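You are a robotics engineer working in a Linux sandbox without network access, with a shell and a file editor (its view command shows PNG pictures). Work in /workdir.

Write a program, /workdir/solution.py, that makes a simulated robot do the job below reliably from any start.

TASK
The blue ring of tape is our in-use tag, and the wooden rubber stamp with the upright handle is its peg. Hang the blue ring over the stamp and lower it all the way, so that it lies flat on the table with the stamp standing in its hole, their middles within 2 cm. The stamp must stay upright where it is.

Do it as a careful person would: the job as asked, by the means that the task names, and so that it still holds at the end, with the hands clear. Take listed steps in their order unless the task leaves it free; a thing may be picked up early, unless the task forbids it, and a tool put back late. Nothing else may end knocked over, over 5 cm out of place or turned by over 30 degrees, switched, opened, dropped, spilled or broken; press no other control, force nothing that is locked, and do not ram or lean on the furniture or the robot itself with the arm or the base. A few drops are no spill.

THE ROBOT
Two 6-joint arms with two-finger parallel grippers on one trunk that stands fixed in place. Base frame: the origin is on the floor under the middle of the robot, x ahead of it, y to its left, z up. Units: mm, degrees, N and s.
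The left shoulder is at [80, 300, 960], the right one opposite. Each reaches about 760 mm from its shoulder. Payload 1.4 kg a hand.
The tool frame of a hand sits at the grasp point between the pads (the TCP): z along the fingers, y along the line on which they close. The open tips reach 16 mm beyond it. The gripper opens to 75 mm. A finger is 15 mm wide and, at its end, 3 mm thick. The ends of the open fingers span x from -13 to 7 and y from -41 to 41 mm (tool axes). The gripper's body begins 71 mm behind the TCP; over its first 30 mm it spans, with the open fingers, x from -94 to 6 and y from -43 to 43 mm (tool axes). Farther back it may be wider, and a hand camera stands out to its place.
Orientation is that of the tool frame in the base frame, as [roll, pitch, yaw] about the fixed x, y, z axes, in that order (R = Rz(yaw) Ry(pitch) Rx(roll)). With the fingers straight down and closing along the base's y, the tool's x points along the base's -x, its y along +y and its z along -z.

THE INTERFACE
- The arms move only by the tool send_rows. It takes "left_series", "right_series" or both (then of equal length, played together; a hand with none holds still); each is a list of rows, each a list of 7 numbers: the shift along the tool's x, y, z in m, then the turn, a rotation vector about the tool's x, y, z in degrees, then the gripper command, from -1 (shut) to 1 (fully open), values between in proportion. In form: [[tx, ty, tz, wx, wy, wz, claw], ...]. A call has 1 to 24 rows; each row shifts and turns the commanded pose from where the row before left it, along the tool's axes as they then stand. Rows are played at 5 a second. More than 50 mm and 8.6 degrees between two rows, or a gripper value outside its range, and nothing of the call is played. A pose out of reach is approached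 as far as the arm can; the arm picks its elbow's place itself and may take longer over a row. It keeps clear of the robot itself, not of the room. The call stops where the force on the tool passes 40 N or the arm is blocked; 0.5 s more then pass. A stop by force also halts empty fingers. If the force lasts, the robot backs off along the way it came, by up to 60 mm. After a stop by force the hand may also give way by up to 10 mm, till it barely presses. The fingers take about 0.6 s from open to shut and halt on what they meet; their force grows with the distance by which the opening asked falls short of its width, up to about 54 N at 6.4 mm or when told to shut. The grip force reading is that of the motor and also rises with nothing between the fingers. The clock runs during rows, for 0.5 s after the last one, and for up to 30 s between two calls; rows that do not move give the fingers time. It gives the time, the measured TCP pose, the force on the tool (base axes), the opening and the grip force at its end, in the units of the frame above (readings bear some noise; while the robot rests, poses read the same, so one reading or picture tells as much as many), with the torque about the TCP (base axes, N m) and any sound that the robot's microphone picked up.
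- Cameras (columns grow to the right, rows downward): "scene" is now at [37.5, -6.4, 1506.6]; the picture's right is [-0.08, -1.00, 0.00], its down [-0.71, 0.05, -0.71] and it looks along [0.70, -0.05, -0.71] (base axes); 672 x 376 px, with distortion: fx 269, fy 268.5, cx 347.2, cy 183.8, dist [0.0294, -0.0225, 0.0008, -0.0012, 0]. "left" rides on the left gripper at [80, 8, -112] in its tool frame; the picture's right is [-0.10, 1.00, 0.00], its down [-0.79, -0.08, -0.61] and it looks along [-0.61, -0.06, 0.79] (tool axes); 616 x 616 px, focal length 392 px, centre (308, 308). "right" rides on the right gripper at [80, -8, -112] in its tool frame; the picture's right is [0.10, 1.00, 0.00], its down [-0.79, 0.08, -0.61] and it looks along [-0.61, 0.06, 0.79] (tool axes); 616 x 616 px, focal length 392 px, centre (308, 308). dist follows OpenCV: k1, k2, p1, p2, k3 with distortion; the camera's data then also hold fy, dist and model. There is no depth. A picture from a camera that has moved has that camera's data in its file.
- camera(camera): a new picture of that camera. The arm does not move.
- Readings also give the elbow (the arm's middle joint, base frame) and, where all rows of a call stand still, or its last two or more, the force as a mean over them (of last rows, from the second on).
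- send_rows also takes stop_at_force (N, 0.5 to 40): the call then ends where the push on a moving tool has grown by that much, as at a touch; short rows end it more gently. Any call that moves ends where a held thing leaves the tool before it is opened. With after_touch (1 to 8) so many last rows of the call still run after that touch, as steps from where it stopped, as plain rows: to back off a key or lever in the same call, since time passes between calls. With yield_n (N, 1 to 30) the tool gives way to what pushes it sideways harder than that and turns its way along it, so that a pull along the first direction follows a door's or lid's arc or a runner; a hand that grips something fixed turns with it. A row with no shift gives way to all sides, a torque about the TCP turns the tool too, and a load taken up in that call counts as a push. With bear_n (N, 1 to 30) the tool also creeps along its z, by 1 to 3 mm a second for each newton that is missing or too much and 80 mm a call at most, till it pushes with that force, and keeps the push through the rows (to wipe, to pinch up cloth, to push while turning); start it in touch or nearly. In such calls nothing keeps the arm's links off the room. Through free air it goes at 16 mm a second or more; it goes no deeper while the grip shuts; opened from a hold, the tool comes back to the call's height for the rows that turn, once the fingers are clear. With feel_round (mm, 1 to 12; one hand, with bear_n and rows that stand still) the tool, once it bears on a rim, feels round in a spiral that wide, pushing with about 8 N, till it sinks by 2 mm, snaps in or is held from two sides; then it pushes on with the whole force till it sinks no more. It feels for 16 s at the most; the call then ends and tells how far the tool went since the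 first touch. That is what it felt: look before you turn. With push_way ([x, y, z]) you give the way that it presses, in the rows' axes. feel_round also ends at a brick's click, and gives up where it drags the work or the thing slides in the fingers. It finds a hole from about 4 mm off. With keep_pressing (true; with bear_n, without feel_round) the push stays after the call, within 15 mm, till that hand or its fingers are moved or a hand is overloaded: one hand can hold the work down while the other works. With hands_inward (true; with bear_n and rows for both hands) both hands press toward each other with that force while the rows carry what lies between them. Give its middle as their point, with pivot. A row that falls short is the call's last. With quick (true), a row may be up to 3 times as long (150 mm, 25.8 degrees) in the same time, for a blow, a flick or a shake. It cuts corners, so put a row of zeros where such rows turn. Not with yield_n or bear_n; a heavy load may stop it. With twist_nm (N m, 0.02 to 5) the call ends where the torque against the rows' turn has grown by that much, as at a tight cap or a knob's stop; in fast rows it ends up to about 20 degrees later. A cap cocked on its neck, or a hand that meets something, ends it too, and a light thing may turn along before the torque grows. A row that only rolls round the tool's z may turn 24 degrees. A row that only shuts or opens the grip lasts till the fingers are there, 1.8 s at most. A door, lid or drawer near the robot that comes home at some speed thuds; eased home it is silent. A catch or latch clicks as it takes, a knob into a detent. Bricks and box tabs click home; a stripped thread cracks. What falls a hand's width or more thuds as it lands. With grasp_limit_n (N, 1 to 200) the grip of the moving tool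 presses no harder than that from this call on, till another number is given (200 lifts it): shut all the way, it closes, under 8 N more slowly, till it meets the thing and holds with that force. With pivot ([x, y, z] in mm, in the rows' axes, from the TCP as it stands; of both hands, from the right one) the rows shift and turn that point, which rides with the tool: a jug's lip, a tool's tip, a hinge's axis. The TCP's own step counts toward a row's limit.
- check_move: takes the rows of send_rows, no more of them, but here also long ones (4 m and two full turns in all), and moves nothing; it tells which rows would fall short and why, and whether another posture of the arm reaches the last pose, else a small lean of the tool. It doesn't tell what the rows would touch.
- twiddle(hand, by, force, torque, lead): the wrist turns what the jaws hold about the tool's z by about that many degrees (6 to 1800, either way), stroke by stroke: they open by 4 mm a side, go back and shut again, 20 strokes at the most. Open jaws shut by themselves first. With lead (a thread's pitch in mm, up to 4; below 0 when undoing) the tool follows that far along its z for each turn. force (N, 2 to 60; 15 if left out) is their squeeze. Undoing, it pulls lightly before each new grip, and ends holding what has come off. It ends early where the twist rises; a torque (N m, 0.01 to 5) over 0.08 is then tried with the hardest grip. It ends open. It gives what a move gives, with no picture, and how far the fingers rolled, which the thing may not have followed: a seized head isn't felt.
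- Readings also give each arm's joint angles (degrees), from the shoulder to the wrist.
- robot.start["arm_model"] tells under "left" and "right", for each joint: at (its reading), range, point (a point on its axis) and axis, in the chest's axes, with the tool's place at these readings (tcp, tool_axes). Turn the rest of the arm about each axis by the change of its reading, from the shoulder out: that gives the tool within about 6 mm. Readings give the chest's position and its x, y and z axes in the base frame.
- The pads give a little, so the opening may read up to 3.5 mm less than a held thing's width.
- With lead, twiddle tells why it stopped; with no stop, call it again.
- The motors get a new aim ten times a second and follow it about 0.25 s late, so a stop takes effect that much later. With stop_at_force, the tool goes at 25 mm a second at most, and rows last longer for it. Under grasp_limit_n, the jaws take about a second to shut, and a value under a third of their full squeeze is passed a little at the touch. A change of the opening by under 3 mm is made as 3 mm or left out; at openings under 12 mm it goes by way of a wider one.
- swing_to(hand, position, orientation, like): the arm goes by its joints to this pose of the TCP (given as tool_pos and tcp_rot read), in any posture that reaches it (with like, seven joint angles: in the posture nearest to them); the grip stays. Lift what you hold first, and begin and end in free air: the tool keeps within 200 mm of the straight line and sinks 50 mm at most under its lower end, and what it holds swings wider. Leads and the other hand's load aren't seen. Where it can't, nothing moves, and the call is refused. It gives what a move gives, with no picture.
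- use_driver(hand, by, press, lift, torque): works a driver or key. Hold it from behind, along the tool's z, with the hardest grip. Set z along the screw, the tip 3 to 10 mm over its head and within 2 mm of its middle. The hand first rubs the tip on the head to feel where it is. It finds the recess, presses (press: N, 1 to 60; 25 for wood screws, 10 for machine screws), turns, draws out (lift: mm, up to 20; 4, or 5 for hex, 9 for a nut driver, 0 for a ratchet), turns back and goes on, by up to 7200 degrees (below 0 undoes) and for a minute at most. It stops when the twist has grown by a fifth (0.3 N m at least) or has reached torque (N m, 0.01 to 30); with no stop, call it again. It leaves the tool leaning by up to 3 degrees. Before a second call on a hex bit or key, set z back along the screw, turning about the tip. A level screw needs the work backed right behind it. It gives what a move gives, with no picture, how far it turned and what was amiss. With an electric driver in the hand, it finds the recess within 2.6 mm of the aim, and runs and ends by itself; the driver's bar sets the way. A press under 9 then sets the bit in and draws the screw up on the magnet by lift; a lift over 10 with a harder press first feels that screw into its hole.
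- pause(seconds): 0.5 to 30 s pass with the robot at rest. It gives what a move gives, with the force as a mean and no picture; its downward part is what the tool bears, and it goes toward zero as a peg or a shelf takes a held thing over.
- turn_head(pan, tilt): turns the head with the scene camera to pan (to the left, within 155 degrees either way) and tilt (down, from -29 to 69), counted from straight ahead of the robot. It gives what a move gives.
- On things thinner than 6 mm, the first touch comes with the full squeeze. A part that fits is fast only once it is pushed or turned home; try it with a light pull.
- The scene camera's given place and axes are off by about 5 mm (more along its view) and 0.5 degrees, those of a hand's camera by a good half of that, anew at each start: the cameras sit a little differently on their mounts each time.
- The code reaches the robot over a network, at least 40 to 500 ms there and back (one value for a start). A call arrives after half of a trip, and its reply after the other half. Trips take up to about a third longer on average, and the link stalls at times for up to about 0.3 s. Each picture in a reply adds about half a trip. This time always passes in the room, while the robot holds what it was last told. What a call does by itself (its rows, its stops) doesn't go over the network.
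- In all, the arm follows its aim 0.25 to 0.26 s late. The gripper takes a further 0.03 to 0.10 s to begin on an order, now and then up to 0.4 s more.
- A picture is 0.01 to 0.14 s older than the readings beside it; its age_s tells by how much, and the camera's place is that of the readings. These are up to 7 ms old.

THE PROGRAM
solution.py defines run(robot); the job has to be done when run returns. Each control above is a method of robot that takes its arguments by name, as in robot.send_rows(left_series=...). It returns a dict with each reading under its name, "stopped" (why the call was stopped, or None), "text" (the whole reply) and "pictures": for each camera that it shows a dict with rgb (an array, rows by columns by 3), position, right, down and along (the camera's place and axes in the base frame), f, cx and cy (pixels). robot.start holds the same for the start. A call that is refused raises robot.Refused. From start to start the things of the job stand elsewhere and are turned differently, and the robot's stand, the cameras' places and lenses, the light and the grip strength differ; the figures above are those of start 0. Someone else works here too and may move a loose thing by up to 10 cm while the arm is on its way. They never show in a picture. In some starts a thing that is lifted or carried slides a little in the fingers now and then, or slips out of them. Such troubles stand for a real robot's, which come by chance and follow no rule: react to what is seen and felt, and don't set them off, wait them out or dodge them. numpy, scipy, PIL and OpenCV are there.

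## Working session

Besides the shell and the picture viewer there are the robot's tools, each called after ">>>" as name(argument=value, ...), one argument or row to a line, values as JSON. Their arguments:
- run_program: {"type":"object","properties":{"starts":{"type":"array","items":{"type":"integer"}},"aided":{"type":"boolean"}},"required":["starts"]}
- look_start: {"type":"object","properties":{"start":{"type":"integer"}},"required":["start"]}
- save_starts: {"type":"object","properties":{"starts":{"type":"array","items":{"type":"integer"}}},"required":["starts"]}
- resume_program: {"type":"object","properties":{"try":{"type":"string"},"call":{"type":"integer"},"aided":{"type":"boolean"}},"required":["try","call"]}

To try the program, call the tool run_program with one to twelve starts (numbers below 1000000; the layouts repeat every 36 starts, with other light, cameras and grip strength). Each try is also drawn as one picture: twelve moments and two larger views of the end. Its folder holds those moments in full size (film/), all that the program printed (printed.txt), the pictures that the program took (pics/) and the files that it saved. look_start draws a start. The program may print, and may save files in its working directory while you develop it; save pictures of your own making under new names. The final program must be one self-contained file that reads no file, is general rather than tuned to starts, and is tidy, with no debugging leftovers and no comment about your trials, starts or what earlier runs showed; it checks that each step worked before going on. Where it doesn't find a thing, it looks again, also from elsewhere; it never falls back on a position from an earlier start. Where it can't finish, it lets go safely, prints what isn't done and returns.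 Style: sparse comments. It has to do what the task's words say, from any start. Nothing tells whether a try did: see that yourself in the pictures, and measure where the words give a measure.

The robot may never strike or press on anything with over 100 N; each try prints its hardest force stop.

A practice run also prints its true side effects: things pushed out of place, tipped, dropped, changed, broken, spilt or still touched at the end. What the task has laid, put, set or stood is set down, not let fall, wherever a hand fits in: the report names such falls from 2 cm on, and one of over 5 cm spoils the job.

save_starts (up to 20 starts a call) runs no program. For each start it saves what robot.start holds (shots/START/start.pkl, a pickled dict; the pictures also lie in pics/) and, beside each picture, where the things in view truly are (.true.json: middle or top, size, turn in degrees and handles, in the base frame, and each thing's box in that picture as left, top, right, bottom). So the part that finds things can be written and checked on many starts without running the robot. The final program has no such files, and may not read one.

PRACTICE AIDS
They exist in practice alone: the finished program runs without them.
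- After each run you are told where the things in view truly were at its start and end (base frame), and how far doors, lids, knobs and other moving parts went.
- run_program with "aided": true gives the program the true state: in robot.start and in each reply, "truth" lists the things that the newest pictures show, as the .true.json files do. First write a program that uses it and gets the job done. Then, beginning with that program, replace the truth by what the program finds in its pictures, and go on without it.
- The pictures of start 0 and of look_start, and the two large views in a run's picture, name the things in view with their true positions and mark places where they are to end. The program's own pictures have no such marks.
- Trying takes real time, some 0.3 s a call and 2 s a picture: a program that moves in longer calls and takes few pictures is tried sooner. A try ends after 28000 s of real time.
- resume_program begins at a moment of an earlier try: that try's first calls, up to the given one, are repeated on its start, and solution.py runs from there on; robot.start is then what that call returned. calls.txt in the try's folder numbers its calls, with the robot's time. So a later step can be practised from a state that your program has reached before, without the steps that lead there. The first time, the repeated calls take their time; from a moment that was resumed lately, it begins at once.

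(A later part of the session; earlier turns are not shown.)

```bash
cd /workdir/dev; ls; cat build.sh; wc -l src/*; cat src/1_geometry.py src/3_arm.py
```

```text
__pycache__
b_held.py
b_stamp.py
build.sh
calib.py
exp1.py
exp2.py
exp3.py
explib.py
faults.py
fing.py
fit1.py
held.txt
hs.py
kin.py
learncol.py
lg.sh
mkfault.py
mm.py
mont.py
pnp0.py
reach.py
replay.py
sb.sh
scene1.py
src
src_v1
stats.py
t1.py
t_all.py
t_c2.py
t_cand.py
t_cost.py
t_held.py
t_moved.py
t_plan.py
t_plan2.py
t_scene.py
t_slack.py
tail.py
track1.py
v_edges.py
zoom.py
#!/bin/bash
cd /workdir/dev
if [ "$1" = final ]; then cat src/[1-4]*.py > ../solution.py; else cat src/[1-4]*.py tail.py > ../solution.py; fi
python3 -m py_compile ../solution.py && echo built $1
  234 src/1_geometry.py
  220 src/2_vision.py
  184 src/3_arm.py
  212 src/4_job.py
  850 total
"""Hangs the blue ring of tape over the rubber stamp and lowers it to the table.

The scene camera finds both things. One hand takes the ring by its wall, and that hand's camera
guides it down over the stamp by fitting the outlines of both. Units are mm and degrees.
"""
from contextlib import suppress

import cv2
import numpy as np
from scipy.ndimage import map_coordinates
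from scipy.spatial import cKDTree
from scipy.spatial.transform import Rotation

UP = np.array([0.0, 0.0, 1.0])
CORNERS = np.array([(-1, -1), (1, -1), (1, 1), (-1, 1)])
TABLE = 900.0

RING_RADIUS, CORE_RADIUS, HOLE_RADIUS, RING_HEIGHT = 56.0, 41.1, 38.0, 24.9
BLOCK, SOLE = np.array([31.0, 14.9]), np.array([29.9, 13.9])
SOLE_TOP, BLOCK_TOP, STAMP_TOP = 3.0, 21.0, 78.0
HANDLE = np.array([(7.95, BLOCK_TOP), (6.85, 39.7), (12.95, 56), (15.45, 65.9), (11.95, 75), (3, STAMP_TOP),
                   (0, STAMP_TOP)])
LABEL = np.array([(27.05 * x, -15.25, 11.85 + 6.1 * z) for x, z in CORNERS])

# Kinds of edge, by the step in colour from outside to inside.
ANY, BLUE, GLOSSY, BRIGHT, WHITE, RED = range(6)
STEPS = np.array([(0, 0, 0), (-0.75, -0.2, 0.6), (-0.75, -0.2, 0.6), (0.3, 0.5, 0.8), (0, 0.45, 0.9),
                  (-0.1, -0.85, -0.5)])
GLARE = np.array([-0.5, 0, 0.85])


class Trouble(Exception):
    """A step did not work out."""


# ---------------------------------------------------------------- geometry

def unit(v):
    return v / np.linalg.norm(v, axis=-1, keepdims=True)


def turn(vector):
    return Rotation.from_rotvec(vector, degrees=True).as_matrix()


def twist(axes):
    return Rotation.from_matrix(axes).as_rotvec(degrees=True)


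def yawed(heading):
    return turn(np.multiply.outer(heading, UP))


def turn_between(a, b):
    axis = np.cross(a, b)
    sine = np.linalg.norm(axis)
    return turn(axis / max(sine, 1e-9) * np.degrees(np.arctan2(sine, a @ b)))


def bearing(v):
    return np.degrees(np.arctan2(v[1], v[0]))


def apart(a, b):
    return np.hypot(*(a.pos - b.pos)[:2])


class Pose:
    def __init__(self, pos, axes=np.eye(3)):
        self.pos, self.axes = np.asarray(pos, float), axes

    def __matmul__(self, other):
        return type(other)(self.pos + self.axes @ other.pos, self.axes @ other.axes)

    def inverse(self):
        return Pose(-self.pos @ self.axes, self.axes.T)

    def outer(self, points):
        return points @ self.axes.T + self.pos

    def inner(self, points):
        return (points - self.pos) @ self.axes

    def moved(self, shift=0.0, rotation=(0, 0, 0)):
        return type(self)(self.pos + shift, turn(rotation) @ self.axes)

    def swung(self, rotation, centre):
        return type(self)(centre + rotation @ (self.pos - centre), rotation @ self.axes)

    @property
    def heading(self):
        return bearing((self.axes[1, 1], -self.axes[0, 1]))

    @property
    def tilt(self):
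        return np.degrees(np.arccos(np.clip(self.axes[2, 2], -1, 1)))

    @property
    def lean(self):
        return turn_between(UP, self.axes[:, 2])

    @property
    def lowest(self):
        """The height of the lowest point of a ring in this pose."""
        return self.pos[2] - RING_RADIUS * np.sin(np.radians(self.tilt))


# ---------------------------------------------------------------- the two things
# An edge is a row of point, tangent, inward direction and kind, in the thing's own frame.

def line(a, b, inward, kind):
    a, b = np.array(a, float), np.array(b, float)
    n = max(2, int(np.linalg.norm(b - a) / 2))
    points = a + np.outer((np.arange(n) + 1) / (n + 1), b - a)
    return np.hstack([points, np.tile([*unit(b - a), *inward, kind], (n, 1))])


def arc(r, z, angles, inward, kind):
    c, s, one = np.cos(angles), np.sin(angles), np.ones_like(angles)
    return np.stack([r * c, r * s, z * one, -s, c, 0 * one,
                     inward[0] * c, inward[0] * s, inward[1] * one, kind * one], 1)


def round_angles(count):
    return np.linspace(0, 2 * np.pi, count, endpoint=False)


def lathe_edges(profile, eye, kind, crease):
    """Outline of a turned shape as seen from eye; profile holds (r, z) from foot to top."""
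    edges, profile = [], np.array(profile, float)
    along = unit(np.diff(profile, axis=0))
    normals = along[:, ::-1] * [1, -1]
    distance, facing = np.hypot(*eye[:2]), np.arctan2(eye[1], eye[0])
    for i, ((r, z), (nr, nz)) in enumerate(zip(profile, normals)):
        cosine = (nr * r - nz * (eye[2] - z)) / (nr * distance) if abs(nr) > 1e-6 else 2
        for side in (-1, 1) if abs(cosine) < 1 else ():
            angle = facing + side * np.arccos(cosine)
            out = np.array([np.cos(angle), np.sin(angle)])
            r_next, z_next = profile[i + 1]
            edges.append(line([*(r * out), z], [*(r_next * out), z_next], [*(-nr * out), -nz], kind))
        if i and along[i - 1] @ normals[i] > 0:
            angles = round_angles(int(2.5 * r))
            below, above = (n[0] * (distance * np.cos(angles - facing) - r) + n[1] * (eye[2] - z) > 0
                            for n in normals[i - 1:i + 1])
            edges.append(arc(r, z, angles[below != above], -normals[i - 1] - normals[i], kind))
            if i == crease:
                edges.append(arc(r, z, angles[below & above], along[i], BRIGHT))
    return edges


def drum(*profile):
    return np.array([(r * np.cos(a), r * np.sin(a), z) for r, z in profile for a in round_angles(20)])


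def slab(half, *heights):
    return np.array([(*(corner * half), z) for corner in CORNERS for z in heights])


class Ring(Pose):
    """The blue ring; its origin is the middle of its lower face."""
    NAME, YAWS, LIKENESS, ON_WOOD = "blue ring", (0,), 0.5, 0.1
    HULL = drum((RING_RADIUS, 0), (RING_RADIUS, RING_HEIGHT))

    @staticmethod
    def edges(eye):
        profile = [(HOLE_RADIUS, 0), (RING_RADIUS, 0), (RING_RADIUS, RING_HEIGHT), (HOLE_RADIUS, RING_HEIGHT)]
        edges = np.vstack(lathe_edges(profile, eye, BLUE, 2))
        if eye[2] > RING_HEIGHT + 7:
            edges = np.vstack([edges, arc(CORE_RADIUS, RING_HEIGHT, round_angles(100), (1, 0), BLUE)])
            edges[(edges[:, 2] == RING_HEIGHT) & (edges[:, 9] == BLUE), 9] = GLOSSY
        return edges

    @staticmethod
    def contains(points, grow):
        r, z = np.hypot(points[..., 0], points[..., 1]), points[..., 2]
        return (r > HOLE_RADIUS - grow) & (r < RING_RADIUS + grow) & (z > -grow) & (z < RING_HEIGHT + grow)

    @staticmethod
    def patches(eye):
        return [(drum((RING_RADIUS + 12, 0)), (140, 108, 80)),
                (Ring.HULL, (45, 62, 105)),
                (drum((RING_RADIUS, RING_HEIGHT)), (70, 100, 160)),
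                (drum((CORE_RADIUS, RING_HEIGHT)), (120, 98, 72))]


class Stamp(Pose):
    """The stamp; its origin is the middle of its sole, x runs along the block, the label faces -y."""
    NAME, YAWS, LIKENESS, ON_WOOD = "stamp", range(0, 360, 20), 0.73, 0.4
    HULL = np.vstack([slab(BLOCK, 0, BLOCK_TOP), drum(*HANDLE[3:5])])

    @staticmethod
    def edges(eye):
        def rounded(a, b, out):
            normal = unit(np.cross(b - a, eye - a))
            normal *= np.sign(normal @ out)
            return line(a + 2 * normal, b + 2 * normal, -normal, ANY)

        edges = lathe_edges(HANDLE, eye, ANY, 4)
        edges.append(arc(*HANDLE[0], np.arctan2(eye[1], eye[0]) + np.linspace(-1.2, 1.2, 9), (1, 0), BRIGHT))
        sole, low, high = slab(SOLE, 0), slab(BLOCK - 2, SOLE_TOP + 2), slab(BLOCK - 2, BLOCK_TOP - 2)
        outs = [np.array([*(CORNERS[i - 1] + CORNERS[i]) / 2, 0]) for i in range(4)]
        seen = [out @ eye > np.abs(out[:2]) @ BLOCK for out in outs]
        for i, out in enumerate(outs):
            edges.append(line(sole[i - 1], sole[i], UP, RED) if seen[i] else rounded(high[i - 1], high[i], out + UP))
            if seen[i] != seen[i - 1]:
                edges.append(rounded(low[i - 1], high[i - 1], out + outs[i - 1]))
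            if unit(eye - LABEL.mean(0))[1] < -0.2:
                edges.append(line(LABEL[i - 1], LABEL[i], -out[[0, 2, 1]], WHITE))
        return np.vstack(edges)

    @staticmethod
    def contains(points, grow):
        block = (np.abs(points - 12 * UP) < np.array([*(BLOCK - 0.5), 8]) + grow).all(-1)
        radius = np.interp(points[..., 2], HANDLE[:, 1], HANDLE[:, 0], -9, -9)
        return block | (np.hypot(points[..., 0], points[..., 1]) < radius + grow)

    @staticmethod
    def patches(eye):
        label = [(LABEL, (197, 172, 145)), ((LABEL - 12 * UP) * [0.85, 1, 0.33] + 12 * UP, (114, 98, 82))]
        return [(slab(BLOCK + 16, 0), (148, 114, 84)),
                (slab(BLOCK + 7, 0), (132, 100, 73)),
                (slab(SOLE, 0, SOLE_TOP), (50, 10, 22)),
                (slab(BLOCK, SOLE_TOP, BLOCK_TOP), (138, 103, 69)),
                (slab(BLOCK, BLOCK_TOP), (202, 162, 118)),
                *(label if eye[1] < -BLOCK[1] else []),
                (drum(*HANDLE[:3]), (143, 102, 61)),
                (drum(*HANDLE[2:5]), (190, 146, 96)),
                (drum(HANDLE[4]), (224, 180, 129))]

    def gap(self, points):
        return (np.abs(self.inner(points)[..., :2]) - BLOCK).max(-1)



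# ---------------------------------------------------------------- arms

FINGER = np.array([(7, 0, 17), (7, 4, 17), (-13, 0, 12), (8, 25, -50), (8, 26, -72), (8, 0, -72), (-60, 0, -50)])
CAMERA = np.array([80.0, 0.0, -112.0])
UPPER_ARM, FOREARM, SLACK = 264.0, 252.3, 3.0
TRAVEL, SAG = TABLE + 128, 12.0


def wall_grip(side, pitch):
    """The tool in the ring's frame, astride the wall to the left (1) or right (-1) of the hole."""
    return Pose((-5, 46.5 * side, 21.5), turn((0, -pitch, 0)) @ np.diag([-1.0, 1.0, -1.0]))


class Arm:
    """Goals are poses of the ring that the grip holds, or would hold."""

    def __init__(self, robot, name):
        self.robot, self.name, self.outward = robot, name, 1 if name == "left" else -1
        self.base = np.array(robot.start["chest position"]) + (60, 300 * self.outward, 0)
        self.skew = Pose(np.zeros(3))
        self.grip = wall_grip(0, 45)
        self.held = None
        self.read(robot.start)
        self.aim, self.jaws = self.reading, self.opening

    def read(self, reply):
        axes = Rotation.from_euler("xyz", reply[self.name + "_tcp_rot"], degrees=True).as_matrix()
        self.reading, self.opening = Pose(reply[self.name + "_tool_pos"], axes), reply[self.name + "_opening"]

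    @property
    def tool(self):
        return self.reading @ self.skew

    @property
    def at(self):
        return self.tool @ self.grip.inverse()

    @property
    def aimed(self):
        return self.aim @ self.skew @ self.grip.inverse()

    @property
    def side(self):
        return np.sign(self.grip.pos[1])

    @property
    def firm(self):
        """Whether the wall sits deep and square between the fingers, with the camera clear of the table."""
        return self.grip.pos[2] < 31 and abs(self.held.axes[1, 2]) < 0.07 and (self.grip @ self.held).tilt < 5

    def command(self, goal, grip=None):
        return goal @ (grip or self.grip) @ self.skew.inverse()

    def slack(self, tool):
        """About how many mm a tool pose lies within the limits of elbow and wrist."""
        x, z = tool.axes[..., 0], tool.axes[..., 2]
        wrist = tool.pos - 166.6 * z - 43.5 * x - self.base
        pitch = np.arctan2((z * unit(wrist * (1, 1, 0))).sum(-1), z[..., 2]) % (2 * np.pi)
        out = np.hypot(wrist[..., 0], wrist[..., 1]) - 20 - 74 * np.sin(pitch)
        up = wrist[..., 2] - 74 * np.cos(pitch)
        span = np.hypot(out, up)
        bend = np.arccos(np.minimum((span ** 2 + FOREARM ** 2 - UPPER_ARM ** 2) / (2 * span * FOREARM), 1))
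        return np.minimum(UPPER_ARM + FOREARM - span, 4 * (98 - np.degrees(pitch - np.arctan2(out, up) - bend)))

    def leaned(self, goal):
        """The goal, tipped back as far as the arm needs to reach it."""
        leans = np.outer(np.arange(0, 30, 0.02), np.cross(unit((goal.pos - self.base) * (1, 1, 0)), UP))
        reached = self.slack(self.command(goal.moved(0, leans))) > SLACK
        if not reached.any():
            raise Trouble("a place is out of reach")
        return goal.moved(0, leans[reached.argmax()])

    def send(self, path):
        claw = float(np.clip(self.jaws / 37.5 - 1, -1, 1))
        for first in range(0, len(path), 24):
            poses = [self.aim, *path[first:first + 24]]
            rows = [[*(a.inner(b.pos) / 1000).tolist(), *twist(a.axes.T @ b.axes).tolist(), claw]
                    for a, b in zip(poses, poses[1:])]
            reply = self.robot.send_rows(**{self.name + "_series": rows})
            self.read(reply)
            self.aim = self.reading if reply["stopped"] else poses[-1]
            if self.held and self.opening < 10:
                self.held = None
                raise Trouble("the ring slipped out of the fingers")
            if reply["stopped"]:
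                raise Trouble(reply["stopped"])

    def go(self, goal, pace=30):
        """Sends the arm to the goal on a path that turns about its base."""
        start, goal = self.aimed, self.leaned(goal)
        swing = (bearing(goal.pos - self.base) - bearing(start.pos - self.base) + 180) % 360 - 180
        unswung = goal.swung(yawed(-swing), self.base)
        shift, rotation = unswung.pos - start.pos, twist(unswung.axes @ start.axes.T)
        length = np.linalg.norm(shift) + 9 * abs(swing)
        count = 1 + int(max(length / pace, (np.linalg.norm(rotation) + abs(swing)) / 6))
        self.send([self.command(start.moved(t * shift, t * rotation).swung(yawed(t * swing), self.base))
                   for t in np.arange(1, count + 1) / count])

    def steer(self, goal, step, within=2.0, tries=4):
        """Brings the readings to the goal in steps, against sag and friction; ends on a support."""
        start, pressed = self.at, 0.0
        shift, rotation = goal.pos - start.pos, twist(goal.axes @ start.axes.T)
        count = 1 + int(np.linalg.norm(shift) / step)
        for i in range(1, count + tries + 1):
            at, share = self.at, min(1.0, i / count)
            target = start.moved(share * shift, share * rotation)
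            self.go(self.aimed.moved(target.pos - at.pos, twist(target.axes @ at.axes.T)), pace=min(step, 20))
            asked, sunk = at.pos[2] - target.pos[2], at.pos[2] - self.at.pos[2]
            pressed = pressed + asked if asked > 1 and sunk < 0.2 * asked else 0.0
            if pressed > 16 and goal.pos[2] < TABLE + 40:
                return self.go(self.aimed.moved(0.7 * pressed * UP))
            if i >= count and apart(self.at, goal) < within and abs(self.at.pos[2] - goal.pos[2]) < 1.5 + within:
                return

    def set_jaws(self, opening):
        self.jaws = opening
        self.send([self.aim] * 4)

    def lift(self):
        self.steer(self.at.moved(30 * UP), 11, within=6, tries=1)

    def rise(self, height=TRAVEL):
        if TABLE - 25 < self.at.pos[2] < TABLE + 30:
            self.lift()
        if self.at.pos[2] < height - 12:
            self.go(self.aimed.moved((height - self.at.pos[2]) * UP))

    def carry(self, goal):
        self.rise(goal.pos[2])
        self.go(goal.moved(SAG * UP))

    def park(self):
        axes = yawed(60 * self.outward)
        goal = Pose((self.base + 340 * axes[:, 0]) * (1, 1, 0) + TRAVEL * UP, axes)
        if apart(self.aimed, goal) > 60:
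            self.rise()
            self.go(goal)

    def look(self):
        view = View(self.robot.camera(camera=self.name)["pictures"][self.name])
        view.camera = self.tool @ self.reading.inverse() @ view.camera
        for side in (-1, 1):
            view.fill(view.clear, self.tool.outer((FINGER + (0, self.opening / 2, 0)) * (1, side, 1)), 0)
        return view

    def look_at(self, thing):
        """A picture of the thing, taken by the empty hand from a little way off."""
        self.rise()
        self.grip, self.jaws = wall_grip(0, 45), 47
        goal = Pose(thing.pos * (1, 1, 0) + TRAVEL * UP, yawed(bearing(thing.pos - self.base))) @ Pose((-120, 0, 0))
        while self.slack(self.command(goal)) < 10 and apart(goal, thing) < 300:
            goal = goal @ Pose((-10, 0, 0))
        self.go(goal)
        return self.look()

    def level(self, thing):
        """Learns how the hand is tilted against its readings from a thing that stands level."""
        rotation = turn_between(thing.axes[:, 2], UP)
        self.skew = Pose(np.zeros(3), self.reading.axes.T @ rotation @ self.tool.axes)
        return thing.swung(rotation, self.reading.pos)

    def check_hold(self, view, others=()):
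        """Measures how the ring sits in the fingers, and gives the ring."""
        pivots = np.outer(np.arange(-30, 31, 6), self.tool.axes[:, 1])
        ring = measure(view, self.tool @ self.held, others, (3, 3), pivots)
        if ring is None:
            raise Trouble("the ring does not show in the fingers")
        ring = Ring(ring.pos, ring.lean @ yawed(self.tool.heading))
        self.held, self.grip = self.tool.inverse() @ ring, ring.inverse() @ self.tool
        while self.grip.outer(CAMERA)[2] < 25:
            self.grip = self.grip.swung(turn((0, 0.5, 0)), np.zeros(3))
        return ring

    def let_go(self):
        self.held = None
        self.set_jaws(self.opening + 8)
        self.lift()
        self.steer(self.at @ Pose((-10, 18 * self.side, 25)), 35, within=8, tries=1)

    def lay(self, goal):
        self.steer(goal.moved(-8 * UP), 8, tries=1)
        self.let_go()
```

```bash
cd /workdir/dev; cat src/4_job.py
```

```text
# ---------------------------------------------------------------- the job

OFF_RADIAL = np.arange(-70, 71, 5)
GRIPS = [wall_grip(side, pitch) for side in (-1, 1) for pitch in (45, 48, 51)]
HAND = np.array([(0, 27, 16), (7, 40, -25), (7, 50, -60), (0, 0, -70), (40, 0, -90), CAMERA])
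INNER_FINGER = np.linspace((-13, 27.3, 0), (14, 32.3, 0), 7)
RELAY, UNFIT = 6.0, 100.0
HOVER, ATTEMPTS = 106, 15

# The ring's way down: height, distance short of the stamp, length of a step, error allowed.
STAGES = ((HOVER, 20, 40, 9), (70, 0, 18, 6), (46, 0, 13, 4), (29, 0, 7, 1.3), (11, 0, 7, 3), (-3, 0, 6, 6))
OVER_BLOCK = 3


def shortfall(value, wanted, scale):
    return (np.maximum(wanted - value, 0) / scale) ** 2


class Job:
    def __init__(self, robot):
        self.robot = robot
        self.arms = [Arm(robot, name) for name in ("left", "right")]
        self.ring = self.stamp = self.taken = self.roomy = None
        self.lowered = False

    @property
    def done(self):
        flat = abs(self.ring.pos[2] - self.stamp.pos[2]) < 6 and self.ring.tilt < 5
        return self.lowered and flat and apart(self.ring, self.stamp) < 15

    def survey(self):
        for arm in self.arms:
            arm.park()
        for head in (None, (0, 50), (35, 42), (-35, 42), (70, 50), (-70, 50), (0, 35)):
            if head:
                self.robot.turn_head(pan=head[0], tilt=head[1])
            overview = Overview(View(self.robot.camera(camera="scene")["pictures"]["scene"]))
            ring, stamp = overview.find(Ring), overview.find(Stamp)
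            if ring and self.stamp and not stamp and apart(ring, self.stamp) < 130:
                stamp = self.stamp.moved((TABLE - self.stamp.pos[2]) * UP)
            if ring and stamp:
                self.ring, self.stamp = ring, stamp
                taken, self.roomy = overview.chart([ring, stamp])
                self.taken = cKDTree(taken[:, :2])
                return
        raise Trouble(f"the {(Ring if stamp else Stamp).NAME} was not found")

    def stance(self, arm, grip, place):
        """The cost and the ring's pose of the best way to hold the ring at a place."""
        goals = Pose(place.pos, place.lean @ yawed(bearing(place.pos - arm.base) + OFF_RADIAL))
        mirror = (1, np.sign(grip.pos[1]), 1)
        hand, finger = (np.einsum("hij,pj->hpi", goals.axes, points) + place.pos
                        for points in (grip.outer(HAND * mirror), INNER_FINGER * mirror + grip.pos * (1, 0, 0)))
        room = self.taken.query(hand[..., :2])[0]
        if apart(place, self.stamp) > HOLE_RADIUS:
            room = np.minimum(room, self.stamp.gap(hand))
        slack = arm.slack(arm.command(goals.moved(15 * UP), grip))
        cost = ((OFF_RADIAL / 45) ** 2 + shortfall(slack, 40, 13) + UNFIT * (slack < -3)
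                + shortfall(self.stamp.gap(finger).min(1), 11, 4) + shortfall(room, 32, 8).sum(1)
                + shortfall(hand[:, -1, 2] - place.lowest, 44, 10))
        return cost.min(), Pose(place.pos, goals.axes[cost.argmin()])

    def hanging_costs(self):
        return {(arm, grip): self.stance(arm, grip, self.stamp)[0] for arm in self.arms for grip in GRIPS}

    def plan(self, arms):
        """The arm and grip to take the ring with, and whether it must be put down for another grip."""
        hanging = self.hanging_costs()
        relayed = min(hanging.values()) + RELAY
        costs = {(arm, grip): self.stance(arm, grip, self.ring)[0] + min(then, relayed)
                 for (arm, grip), then in hanging.items() if arm in arms}
        way = min(costs, key=costs.get)
        if costs[way] > UNFIT:
            raise Trouble(f"the {(Stamp if relayed > UNFIT else Ring).NAME} is out of reach")
        return *way, hanging[way] > relayed

    def sight(self, view, guess, others, within=60, **search):
        thing = measure(view, guess, others, **search)
        if thing is None or apart(thing, guess) > within:
            raise Trouble(f"the {guess.NAME} is no longer where it was seen")
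        if isinstance(thing, Stamp) and thing.tilt > 10:
            raise Trouble("the stamp does not stand upright")
        return thing

    def sight_ring(self, arm, view, within=60):
        ring = self.sight(view, self.ring, [self.stamp], within)
        self.ring = arm.level(ring) if ring.tilt < 8 else ring

    def examine(self, arm):
        """Measures both things with the hand's camera."""
        before = self.ring
        self.sight_ring(arm, arm.look_at(self.ring))
        guess = self.stamp.moved((self.ring.pos - before.pos) * (1, 1, 0) + (self.ring.lowest - before.lowest) * UP)
        stamp = self.sight(arm.look_at(guess), guess, [self.ring], trusted=False,
                           turns=np.outer((0, -25, 25, 180, 155, 205), UP))
        self.stamp = Stamp(stamp.pos, yawed(stamp.heading))

    def pick(self, arm, grip):
        axes = self.stance(arm, grip, self.ring)[1].axes
        arm.grip, arm.jaws = grip, 29 if apart(self.ring, self.stamp) < HOLE_RADIUS else 47
        arm.carry(Pose(self.ring.pos + HOVER * UP, axes))
        for height, step, within in ((45, 30, 8), (0, 12, 4)):
            for _ in range(3):
                arm.steer(Pose(self.ring.pos + height * axes[:, 2], axes), step)
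                self.sight_ring(arm, arm.look(), 25)
                miss = np.linalg.norm(self.ring.pos + height * axes[:, 2] - arm.at.pos)
                if miss < within:
                    break
            if miss > 2 * within:
                raise Trouble("the fingers did not get round the ring's wall")
        opening = arm.jaws
        arm.set_jaws(0)
        if not 13 < arm.opening < 26:
            arm.set_jaws(opening)
            raise Trouble("the fingers did not close on the ring's wall")
        arm.held, self.lowered = arm.tool.inverse() @ self.ring, False
        arm.lift()
        arm.check_hold(arm.look(), [self.stamp])
        if not arm.firm:
            arm.lay(Pose(self.ring.pos, axes))
            raise Trouble("the ring slid in the fingers as it was lifted")

    def hanging_axes(self, arm):
        cost, goal = self.stance(arm, arm.grip, self.stamp)
        if cost > UNFIT or not arm.firm:
            raise Trouble("the ring cannot be hung as it now sits in the fingers")
        return goal.axes

    def hang(self, arm):
        stage, axes = 0, self.hanging_axes(arm)
        arm.carry(Pose(self.stamp.pos, axes) @ Pose((-STAGES[0][1], 0, HOVER)))
        for _ in range(5 * len(STAGES)):
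            height, short, step, within = STAGES[stage]
            seat, ring = axes @ (-short, 1.5 * arm.side, 0), arm.tool @ arm.held
            droop = ring.pos[2] - ring.lowest if height > 0 else 0
            arm.steer(Pose(self.stamp.pos + seat + (height + droop) * UP, axes), step, within=0.7 * within)
            view = arm.look()
            self.ring = arm.check_hold(view, [self.stamp])
            if stage > OVER_BLOCK:
                self.lowered = self.ring.lowest < self.stamp.pos[2] + height + 8
                stage = stage + 1 if self.lowered else OVER_BLOCK
            else:
                if stage == 0 or len(visible_edges(view, self.stamp, [self.ring])[0]) > 40:
                    self.stamp = arm.level(self.sight(view, self.stamp, [self.ring]))
                if stage == 0:
                    axes = self.hanging_axes(arm)
                stage += apart(arm.at, self.stamp.moved(seat)) < within
            if stage == len(STAGES):
                return arm.let_go()
        raise Trouble("the ring could not be brought down over the stamp")

    def set_down(self, arm):
        """Lays the ring on a free spot from which it can be taken anew."""
        hanging, floor = self.hanging_costs(), self.stamp.pos[2]

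        def cost(spot):
            again = min(self.stance(*way, spot)[0] + then for way, then in hanging.items())
            return (self.stance(arm, arm.grip, spot)[0] + again + apart(spot, arm.at) / 100
                    + shortfall(apart(spot, self.stamp), 190, 50))

        spots = [Ring((x, y, floor)) for x, y, _ in self.roomy if 115 < apart(Pose((x, y, 0)), self.stamp) < 350]
        if not spots:
            raise Trouble("there is no free spot for the ring")
        goal = self.stance(arm, arm.grip, min(spots, key=cost))[1]
        arm.carry(goal.moved(HOVER * UP))
        arm.steer(goal.moved(40 * UP), 35, within=6)
        with suppress(Trouble):
            arm.check_hold(arm.look())
        arm.lay(goal)

    def clear(self):
        for arm in self.arms:
            if arm.held:
                self.set_down(arm)

    def attempt(self):
        self.clear()
        self.survey()
        arm = self.plan(self.arms)[0]
        self.examine(arm)
        if not self.done:
            _, grip, relay = self.plan([arm])
            self.pick(arm, grip)
            if relay:
                return False
            self.hang(arm)
            self.examine(arm)
        return self.done

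    def withdraw(self):
        """Leaves the ring on the table, if it is still held, and the hands clear."""
        with suppress(Trouble, self.robot.Refused):
            self.clear()
        for arm in self.arms:
            with suppress(Trouble, self.robot.Refused):
                if arm.held:
                    arm.lay(Pose(arm.at.pos * (1, 1, 0) + (TABLE - 15) * UP, arm.at.axes))
                arm.park()


def run(robot):
    job, done = Job(robot), False
    for _ in range(ATTEMPTS):
        try:
            done = job.attempt()
        except (Trouble, robot.Refused) as trouble:
            print(f"Setback: {trouble}.")
        if done:
            break
    job.withdraw()
    print("Done: the blue ring lies flat round the stamp." if done else
          "Not done: the blue ring does not lie flat round the stamp.")
```

```bash
cd /workdir/dev; cat src/2_vision.py
```

```text
# ---------------------------------------------------------------- pictures

class View:
    def __init__(self, picture):
        self.rgb = cv2.GaussianBlur(np.asarray(picture["rgb"], np.float32), (0, 0), 0.7)
        axes = Rotation.from_matrix([picture[key] for key in ("right", "down", "along")]).as_matrix().T
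        self.camera = Pose(picture["position"], axes)
        self.focal = np.array([picture["f"], picture.get("fy", picture["f"])])
        self.centre = np.array([picture["cx"], picture["cy"]]) - 0.5
        self.dist = np.array(picture.get("dist", np.zeros(5)), float)
        self.clear = np.pad(np.ones(np.array(self.rgb.shape[:2]) - 10, np.uint8), 5)

    def distort(self, xy):
        k1, k2, p1, p2, _ = self.dist
        x, y = xy[..., 0], xy[..., 1]
        r2 = np.minimum(x * x + y * y, 2.5)
        gain = 1 + k1 * r2 + k2 * r2 * r2
        return np.stack([x * gain + 2 * p1 * x * y + p2 * (r2 + 2 * x * x),
                         y * gain + 2 * p2 * x * y + p1 * (r2 + 2 * y * y)], -1)

    def project(self, points):
        local = self.camera.inner(points)
        return self.distort(local[..., :2] / np.maximum(local[..., 2:], 1.0)) * self.focal + self.centre

    def ray(self, pixel):
        xy = seen = (pixel - self.centre) / self.focal
        for _ in range(5):
            xy = xy + seen - self.distort(xy)
        return self.camera.axes @ unit(np.append(xy, 1.0))

    def on_table(self, pixel):
        ray = self.ray(pixel)
        return self.camera.pos + ray * (TABLE - self.camera.pos[2]) / ray[2]

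    def fill(self, mask, points, value):
        cv2.fillConvexPoly(mask, cv2.convexHull(self.project(points).round().astype(np.int32)), value)


def sample(image, pixels, order=0):
    return map_coordinates(image, [pixels[..., 1], pixels[..., 0]], order=order)


def visible_edges(view, thing, others):
    """Own-frame points, pixels, inward normals and kinds of the edges that should show."""
    eye = view.camera.pos
    edges = thing.edges(thing.inner(eye))
    points = thing.outer(edges[:, :3])
    rays = points[:, None] + unit(eye - points)[:, None] * np.arange(2.0, 120, 2)[:, None]
    shown = sample(view.clear, view.project(points)) > 0
    for body in (thing, *others):
        shown &= ~body.contains(body.inner(rays), -0.4 if body is thing else 1.5).any(1)
    edges = edges[shown]
    pixels, ahead, inside = (view.project(thing.outer(edges[:, :3] + 0.1 * step))
                             for step in (0, edges[:, 3:6], edges[:, 6:9]))
    normals = unit(ahead - pixels)[:, ::-1] * [1, -1]
    normals *= np.sign(((inside - pixels) * normals).sum(1))[:, None]
    return edges[:, :3], pixels, normals, edges[:, 9].astype(int)


def contrast(slopes, kinds):
    """How strongly steps in colour show their kinds of edge."""
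    strength = np.einsum("...c,...c", slopes, STEPS[kinds])
    if np.any(kinds == GLOSSY):
        strength = np.where(kinds == GLOSSY, np.maximum(strength, slopes @ GLARE), strength)
    return np.where(kinds == ANY, np.linalg.norm(slopes, axis=-1), strength) if np.any(kinds == ANY) else strength


def match_edges(view, pixels, normals, kinds, span):
    """The picture's edge of the right kind within span of each pixel, and a weight for it."""
    steps = np.arange(-span - 1, span + 1.01, 0.5)
    across = pixels[:, None] + steps[:, None] * normals[:, None]
    colour = np.stack([sample(view.rgb[..., c], across, 1) for c in range(3)], -1)
    strength = contrast(colour[:, 2:] - colour[:, :-2], kinds[:, None])
    middle = strength[:, 1:-1]
    peaks = (middle >= strength[:, :-2]) & (middle > strength[:, 2:]) & (middle > 2.5)
    score = peaks * np.sqrt(np.abs(middle)) * np.exp(-(steps[2:-2] / span) ** 2)
    rows, best = np.arange(len(pixels)), score.argmax(1)
    a, b, c = (strength[rows, best + k] for k in range(3))
    weights = (score[rows, best] > 0) * np.clip(b / 12, 0, 1)
    offsets = steps[best + 2] + 0.25 * (a - c) / np.minimum(a - 2 * b + c, -1e-6)
    return pixels + np.where(weights > 0, offsets, 0)[:, None] * normals, weights


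def fit(view, guess, others, spread, spans):
    """Fits the outline to the picture; spread is the doubt in the guess's place and angles.

    Gives the thing and the numbers of its edge points that were met and missed."""
    trust, change, thing = np.repeat(spread, 3) ** -2.0, np.zeros(6), guess
    trust[5] = 1e6 if isinstance(guess, Ring) else trust[5] / 2
    for span in spans:
        own, pixels, normals, kinds = visible_edges(view, thing, others)
        if len(own) < 20:
            return guess, 0, 20
        found, weights = match_edges(view, pixels, normals, kinds, span)
        for _ in range(5):
            points = thing.outer(own)
            gaps, *nudged = (((view.project(points + step) - found) * normals).sum(1) for step in (0, *np.eye(3)))
            slopes = np.stack(nudged, 1) - gaps[:, None]
            slopes = np.hstack([slopes, np.radians(np.cross(points - thing.pos, slopes))])
            weighted = slopes.T * 2 * weights / (1 + (4 * gaps / span) ** 2)
            change -= np.linalg.solve(weighted @ slopes + np.diag(trust), weighted @ gaps + trust * change)
            thing = guess.moved(change[:3], change[3:])
    met = int(((weights > 0) & (np.abs(gaps) < 1)).sum())
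    return thing, met, len(own) - met


def swings(view, thing, others, radius=56, count=2):
    """The thing swung about the camera to where its outline best meets the picture's edges."""
    _, pixels, normals, kinds = visible_edges(view, thing, others)
    if len(pixels) < 20:
        return
    small = cv2.GaussianBlur(cv2.pyrDown(view.rgb), (0, 0), 0.8)
    across, down = (np.pad(cv2.Sobel(small, -1, *order) / 8, ((radius, radius), (radius, radius), (0, 0)))
                    for order in ((1, 0), (0, 1)))
    size = 2 * radius + 1
    score = np.zeros((size, size), np.float32)
    for (u, v), normal, kind in zip((pixels / 2).round().astype(int), normals, kinds):
        slope = across[v:v + size, u:u + size] * normal[0] + down[v:v + size, u:u + size] * normal[1]
        score += np.tanh(contrast(slope, kind) / (18 if kind == ANY else 9))
    middle = pixels.mean(0)
    for _ in range(count):
        peak = cv2.minMaxLoc(score)[3]
        cv2.circle(score, peak, 5, -1e3, -1)
        yield thing.swung(turn_between(view.ray(middle), view.ray(middle + 2 * (np.array(peak) - radius))),
                          view.camera.pos)


def measure(view, guess, others=(), spread=(3, 1.5), turns=(np.zeros(3),), trusted=True):
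    """The thing as a hand camera shows it, or None.

    Unless a trusted guess fits as it is, it is sought widely, in each of the given turns."""
    best = fit(view, guess, others, spread, (10, 6, 4, 2, 2))
    for share in (1, 0.5):
        if trusted and best[1] > 4 * best[2]:
            break
        fits = [fit(view, start, others, (15, 6), (12, 8, 6, 4, 2, 2))
                for rotation in turns for start in swings(view, guess.moved(0, share * rotation), others)]
        best, trusted = max([best, *fits], key=lambda result: result[1] - result[2]), True
    thing, met, missed = best
    return thing if met > 2.4 * missed else None


def shades(rgb):
    """Brightness, red against blue and green against both, as logarithms."""
    mix = np.array([(0.4, 0.45, 0.15), (1.2, 0, -1.2), (-0.5, 1, -0.5)], np.float32)
    return np.log(rgb + 20) @ mix.T


def portrait(view, thing):
    """A painted picture of the thing on the table, its mask and its corner in the view."""
    patches = [(view.project(thing.outer(points)), colour)
               for points, colour in thing.patches(thing.inner(view.camera.pos))]
    pixels = np.vstack([outline for outline, _ in patches])
    corner = np.floor(pixels.min(0)).astype(int) - 1
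    size = np.ceil(pixels.max(0)).astype(int) + 2 - corner
    canvas = np.zeros((4 * size[1], 4 * size[0], 4), np.uint8)
    for outline, colour in patches:
        hull = cv2.convexHull(((outline - corner) * 4 + 1.5).round().astype(np.int32))
        cv2.fillConvexPoly(canvas, hull, (*colour, 255))
    image = cv2.resize(canvas, tuple(size), interpolation=cv2.INTER_AREA).astype(np.float32)
    image = cv2.GaussianBlur(image, (0, 0), 0.9)
    rgb = image[..., :3] * 255 / np.maximum(image[..., 3:], 1)
    return shades(rgb)[..., :2], (image[..., 3] > 180).astype(np.uint8), corner


def table_grid(gap):
    x, y = np.meshgrid(np.arange(0, 900, gap), np.arange(-1000, 1000, gap))
    return np.stack([x, y, np.full(x.shape, TABLE)], -1)


class Overview:
    """A picture of the table: its bare wood, and where the things stand on it."""

    def __init__(self, view):
        self.view, self.shades = view, shades(view.rgb)
        tones = np.stack([sample(self.shades[..., c], view.project(table_grid(10))) for c in range(3)], -1)
        brown = tones[(tones[..., 0] > 4.3) & (tones[..., 1] > 0.25)]
        off = self.shades - (np.median(brown, axis=0) if len(brown) else 0)
        self.wood = (np.abs(off - (-0.05, 0.05, 0)) < (0.4, 0.22, 0.06)).all(-1).astype(np.uint8)

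    def likeness(self, guess, reach):
        """How well the picture matches the thing within reach of the guess, and where."""
        view, middle = self.view, self.view.project(guess.pos)
        image, mask, corner = portrait(view, guess)
        margin = np.abs(view.project(guess.pos + slab(reach, 0)) - middle).max(0).astype(int) + 1
        (u0, v0), (u1, v1) = np.maximum([corner - margin, corner + margin + mask.shape[::-1]], 0)
        window, wood = self.shades[v0:v1, u0:u1, :2], self.wood[v0:v1, u0:u1]
        if (np.array(wood.shape) < mask.shape).any():
            return -1.0, guess
        score = cv2.matchTemplate(window, image, cv2.TM_CCOEFF_NORMED, mask=mask)
        on_wood = cv2.matchTemplate(wood, mask, cv2.TM_CCORR) > guess.ON_WOOD * mask.sum()
        _, best, _, at = cv2.minMaxLoc(np.where(on_wood & np.isfinite(score), score, np.float32(-1)))
        return best, type(guess)(view.on_table(middle + (u0, v0) + at - corner), guess.axes)

    def find(self, kind):
        near_wood = cv2.dilate(self.wood, np.ones((31, 31), np.uint8))
        places = table_grid(120).reshape(-1, 3)
        places = places[sample(near_wood, self.view.project(places)) > 0]
        rough = [max((self.likeness(kind(place, yawed(yaw)), 65) for yaw in kind.YAWS[::2]), key=lambda m: m[0])
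                 for place in places]
        fine = [self.likeness(kind(thing.pos, yawed(yaw)), 8)
                for _, thing in sorted(rough, key=lambda m: -m[0])[:4] for yaw in kind.YAWS]
        score, thing = max(fine, key=lambda m: m[0], default=(-1, None))
        return thing if score > kind.LIKENESS else None

    def chart(self, things):
        """Points on the table that other things take up, and places with room for the ring."""
        bare = self.wood.copy()
        for thing in things:
            self.view.fill(bare, thing.outer(thing.HULL * 1.2), 1)
        grid = table_grid(5)
        bare = cv2.medianBlur(sample(bare, self.view.project(grid)), 5)
        outline = max(cv2.findContours(bare, cv2.RETR_EXTERNAL, cv2.CHAIN_APPROX_SIMPLE)[0], key=cv2.contourArea)
        top = cv2.fillConvexPoly(np.zeros_like(bare), cv2.convexHull(outline), 1)
        taken = (cv2.erode(top, np.ones((11, 11), np.uint8)) > 0) & (bare == 0)
        roomy = 5 * cv2.distanceTransform(top & bare, cv2.DIST_L2, 5) > RING_RADIUS + 15
        return grid[taken], grid[::7, ::7][roomy[::7, ::7]]
```

```bash
cd /workdir/dev; cat t_slack.py; echo ------; cat hs.py; echo -----; cat t_moved.py; echo ----; cat tail.py; ls /workdir; ls /workdir/runs 2>/dev/null | tail
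```

```text
import sys,time,glob
src=''.join(open(f).read() for f in sorted(glob.glob('/workdir/dev/src/[1-4]*.py')))
for rep in sys.argv[1:]:
    a,b=rep.split('=>'); assert a in src,a; src=src.replace(a,b)
exec(src)
from kin import start,truth
class R: pass
for i in range(36):
    rb=R(); rb.start=start(i); r,s,c=truth(i); j=Job(rb)
    j.ring=Ring([*r['centre'][:2],900]); j.stamp=Stamp([*s['centre'][:2],900],yawed(s['yaw']))
    cr=Ring([*c['centre'][:2],900])
    j.taken=cKDTree(np.vstack([cr.outer(cr.HULL),cr.outer(cr.HULL*.7)])[:,:2])
    def d(arm,grip,place):
        c,g=j.stance(arm,grip,place); th=np.degrees(np.arctan2(grip.axes[0,2],-grip.axes[2,2]))
        return f"{arm.name[0]}{np.sign(grip.pos[1]):+.0f} th{th:.0f} h{g.heading:3.0f} sl{arm.slack(arm.command(g.moved(15*UP),grip)):3.0f} c{c:4.1f}",arm.slack(arm.command(g.moved(15*UP),grip))
    arm,grip,relay=j.plan(j.arms); H=j.hanging_costs(); best=min(H,key=H.get)
    p,ps=d(arm,grip,j.ring); h,hs=d(arm,grip,j.stamp); b,bs=d(*best,j.stamp)
    if min(ps,hs)<55: print(f"{i:2d} pick",p,'| hang',h,'| best',b,'RELAY'*int(relay))
------
import glob,re,sys,numpy as np
for d in sorted(glob.glob(f'/workdir/runs/{sys.argv[1]}_*')):
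    L=open(d+'/log.txt').read().splitlines(); phase=''; sl=[]; res=[]; z=[]; t=[]
    for l in L:
        if l.startswith('>>'):
            if phase=='hang' and l.split()[1]=='let_go' and sl: res.append(f"sl{sl[-1]}/{int(np.median(sl))} n{len(sl)} up{np.clip(np.diff(z[4:]),0,None).sum():.0f} tilt{np.median(t[-10:]):.1f}")
            phase=l.split()[1]; sl=[]; z=[]; t=[]
        m=re.search(r'at \[([^\]]*)\] h\S+ t(\S+) .* sl(-?\d+) ',l)
        if m: sl.append(int(m[3])); z.append(float(m[1].split()[2])); t.append(float(m[2]))
    print(d[14:],int(d.split('start')[1])%36,res)
-----
import sys,time,glob,json
exec(''.join(open(f).read() for f in sorted(glob.glob('src/[1-4]*.py'))))
from kin import start,truth
np.set_printoptions(precision=0,suppress=True,linewidth=200)
class R: pass
rng=np.random.default_rng(1); res=[]
for i in range(36):
    rb=R(); rb.start=start(i); r,s,c=truth(i); j=Job(rb)
    T=json.load(open(glob.glob(f'/workdir/shots/{i}/pics/*scene.true.json')[0]))['things']; tb=([t for t in T if 'table' in t['name']]+[{'top':[c['centre'][0]+220]}])[0]
    j.stamp=Stamp([*s['centre'][:2],900],yawed(s['yaw'])); cr=Ring([*c['centre'][:2],900])
    j.taken=cKDTree(np.vstack([cr.outer(cr.HULL),cr.outer(cr.HULL*.7)])[:,:2])
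    for k in range(12):
        a=rng.uniform(0,6.3); p=np.array(r['centre'][:2])+rng.uniform(50,100)*np.array([np.cos(a),np.sin(a)])
        j.ring=Ring([*p,900])
        if j.stamp.gap(j.ring.pos)<60 or apart(j.ring,cr)<115 or p[0]<tb['top'][0]-410+40: continue
        try:
            arm,grip,relay=j.plan(j.arms); c1=j.stance(arm,grip,j.ring)[0]; res.append((relay,c1))
            if c1>25: print(i,p,'stamp',j.stamp.pos[:2],arm.name,np.sign(grip.pos[1]),round(c1),relay)
        except Trouble as t: print(i,p,t); res.append((2,999))
res=np.array(res); print(len(res),'relay',(res[:,0]==1).mean(),'unfit',(res[:,0]==2).mean())
----


# ================= development logging =================
import pickle, time, sys, traceback
np.set_printoptions(precision=1, suppress=True, linewidth=220)
import builtins
_log = open('log.txt', 'w', buffering=1)
def print(*a):
    builtins.print(*a, file=_log)
    if str(a[0])[:4] in ('Setb', 'Done', 'Not ') and 'inj.' not in a[0]: builtins.print(round(_S['t']), *a)
_S = dict(n=0, truth=None, t=0)
class _Spy:
    def __init__(s, r): s.r = r; s.start = r.start; s.Refused = r.Refused; _S['truth'] = r.start.get('truth')
    def __getattr__(s, k):
        f = getattr(s.r, k)
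        def call(**kw):
            rep = f(**kw)
            if rep.get('truth'): _S['truth'] = rep['truth']
            _S['t'] = rep.get('time_s', _S['t']); _S['rep'] = rep
            return rep
        return call
def _tr():
    T = _S['truth'] or []
    return ' '.join(f"[{t['name'][:4]} {t['centre']} t{t.get('tilt')}" + (f" y{t['yaw']}]" if 'stamp' in t['name'] else ']') for t in T if 'table' not in t['name'] and 'centre' in t)
_send = Arm.send
def _dsend(self, steps):
    try: _send(self, steps)
    finally:
        a = self.at; r = _S['rep']
        print(f"   {_S['t']:6.1f} {self.name[0]} n{len(steps)} at", a.pos, f"h{a.heading:.0f} t{a.tilt:.1f} bias", self.aimed.pos - a.pos, twist(self.aimed.axes @ a.axes.T), f"sl{self.slack(self.aim):.0f} e{r[self.name + '_joint angles'][1:5]} o{self.opening} F", r[self.name + '_force'], r['stopped'] or '')
Arm.send = _dsend
_measure = measure
def _dmeasure(view, guess, others=(), *a, **kw):
    t0 = time.process_time(); res = _measure(view, guess, others, *a, **kw); _S['n'] += 1
    th = res or guess
    _, uv, n, k = visible_edges(view, th, others); q = 0
    im = cv2.resize(view.rgb[..., ::-1].astype(np.uint8), None, fx=1.5, fy=1.5)
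    if len(uv):
        m, w = match_edges(view, uv, n, k, 2); ok = (w > 0) & (np.linalg.norm(m - uv, axis=1) < 1); q = ok.mean()
        for p, o in zip(uv, ok): cv2.circle(im, tuple(int(v) for v in ((p + .5) * 1.5 - .5) * 16), 14, (0, 255, 0) if o else (0, 0, 255), -1, cv2.LINE_AA, 4)
    cv2.imwrite(f"m{_S['n']:02d}.jpg", im[::-1, ::-1])
    f = lambda t: (type(t).__name__, t.pos, t.axes)
    v = dict(view.__dict__); v['rgb'] = view.rgb.astype(np.float16); v['camera'] = f(view.camera)
    pickle.dump((v, f(guess), [f(o) for o in others], a, kw), open(f"m{_S['n']:02d}.pkl", 'wb'))
    print(f" M{_S['n']} {guess.NAME}", 'NONE' if res is None else '', th.pos, f"d{th.pos - guess.pos} tilt {np.degrees(th.axes[:2, 2])} h{th.heading:.0f} q{q:.2f}/{len(uv)} {time.process_time() - t0:.1f}s", _tr())
    return res
measure = _dmeasure
def _wrap(cls, name, after=None):
    f = getattr(cls, name)
    def g(self, *a, **kw):
        print('>>', name, _S['t']); r = f(self, *a, **kw)
        if after: print('<<', name, *after(self, r))
        return r
    setattr(cls, name, g)
_wrap(Job, 'survey', lambda s, r: (s.ring.pos, s.stamp.pos, round(s.stamp.heading), _tr()))
_gp = lambda g: (g.pos, twist(g.axes @ np.diag([-1., 1, -1])))
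_wrap(Job, 'plan', lambda s, r: (r[0].name, *_gp(r[1]), 'relay' * int(r[2])))
_wrap(Job, 'pick', lambda s, r: [(a.name, 'grip', *_gp(a.grip), 'skew', twist(a.skew.axes)) for a in s.arms if a.held][0])
_wrap(Job, 'hang', lambda s, r: ('skews', [twist(a.skew.axes) for a in s.arms]))
_wrap(Job, 'set_down'); _wrap(Arm, 'let_go'); _wrap(Job, 'examine', lambda s, r: ('done', s.done, 'apart', round(apart(s.ring, s.stamp), 1), 'dz', round(s.ring.pos[2] - s.stamp.pos[2], 1)))
_run = run
def run(robot):
    _run(_Spy(robot))
__pycache__
dev
pics
runs
shots
solution.py
start0
view
016_start201
016_start207
016_start210
016_start213
017_start115
017_start187
017_start43
017_start47
017_start79
017_start83
```

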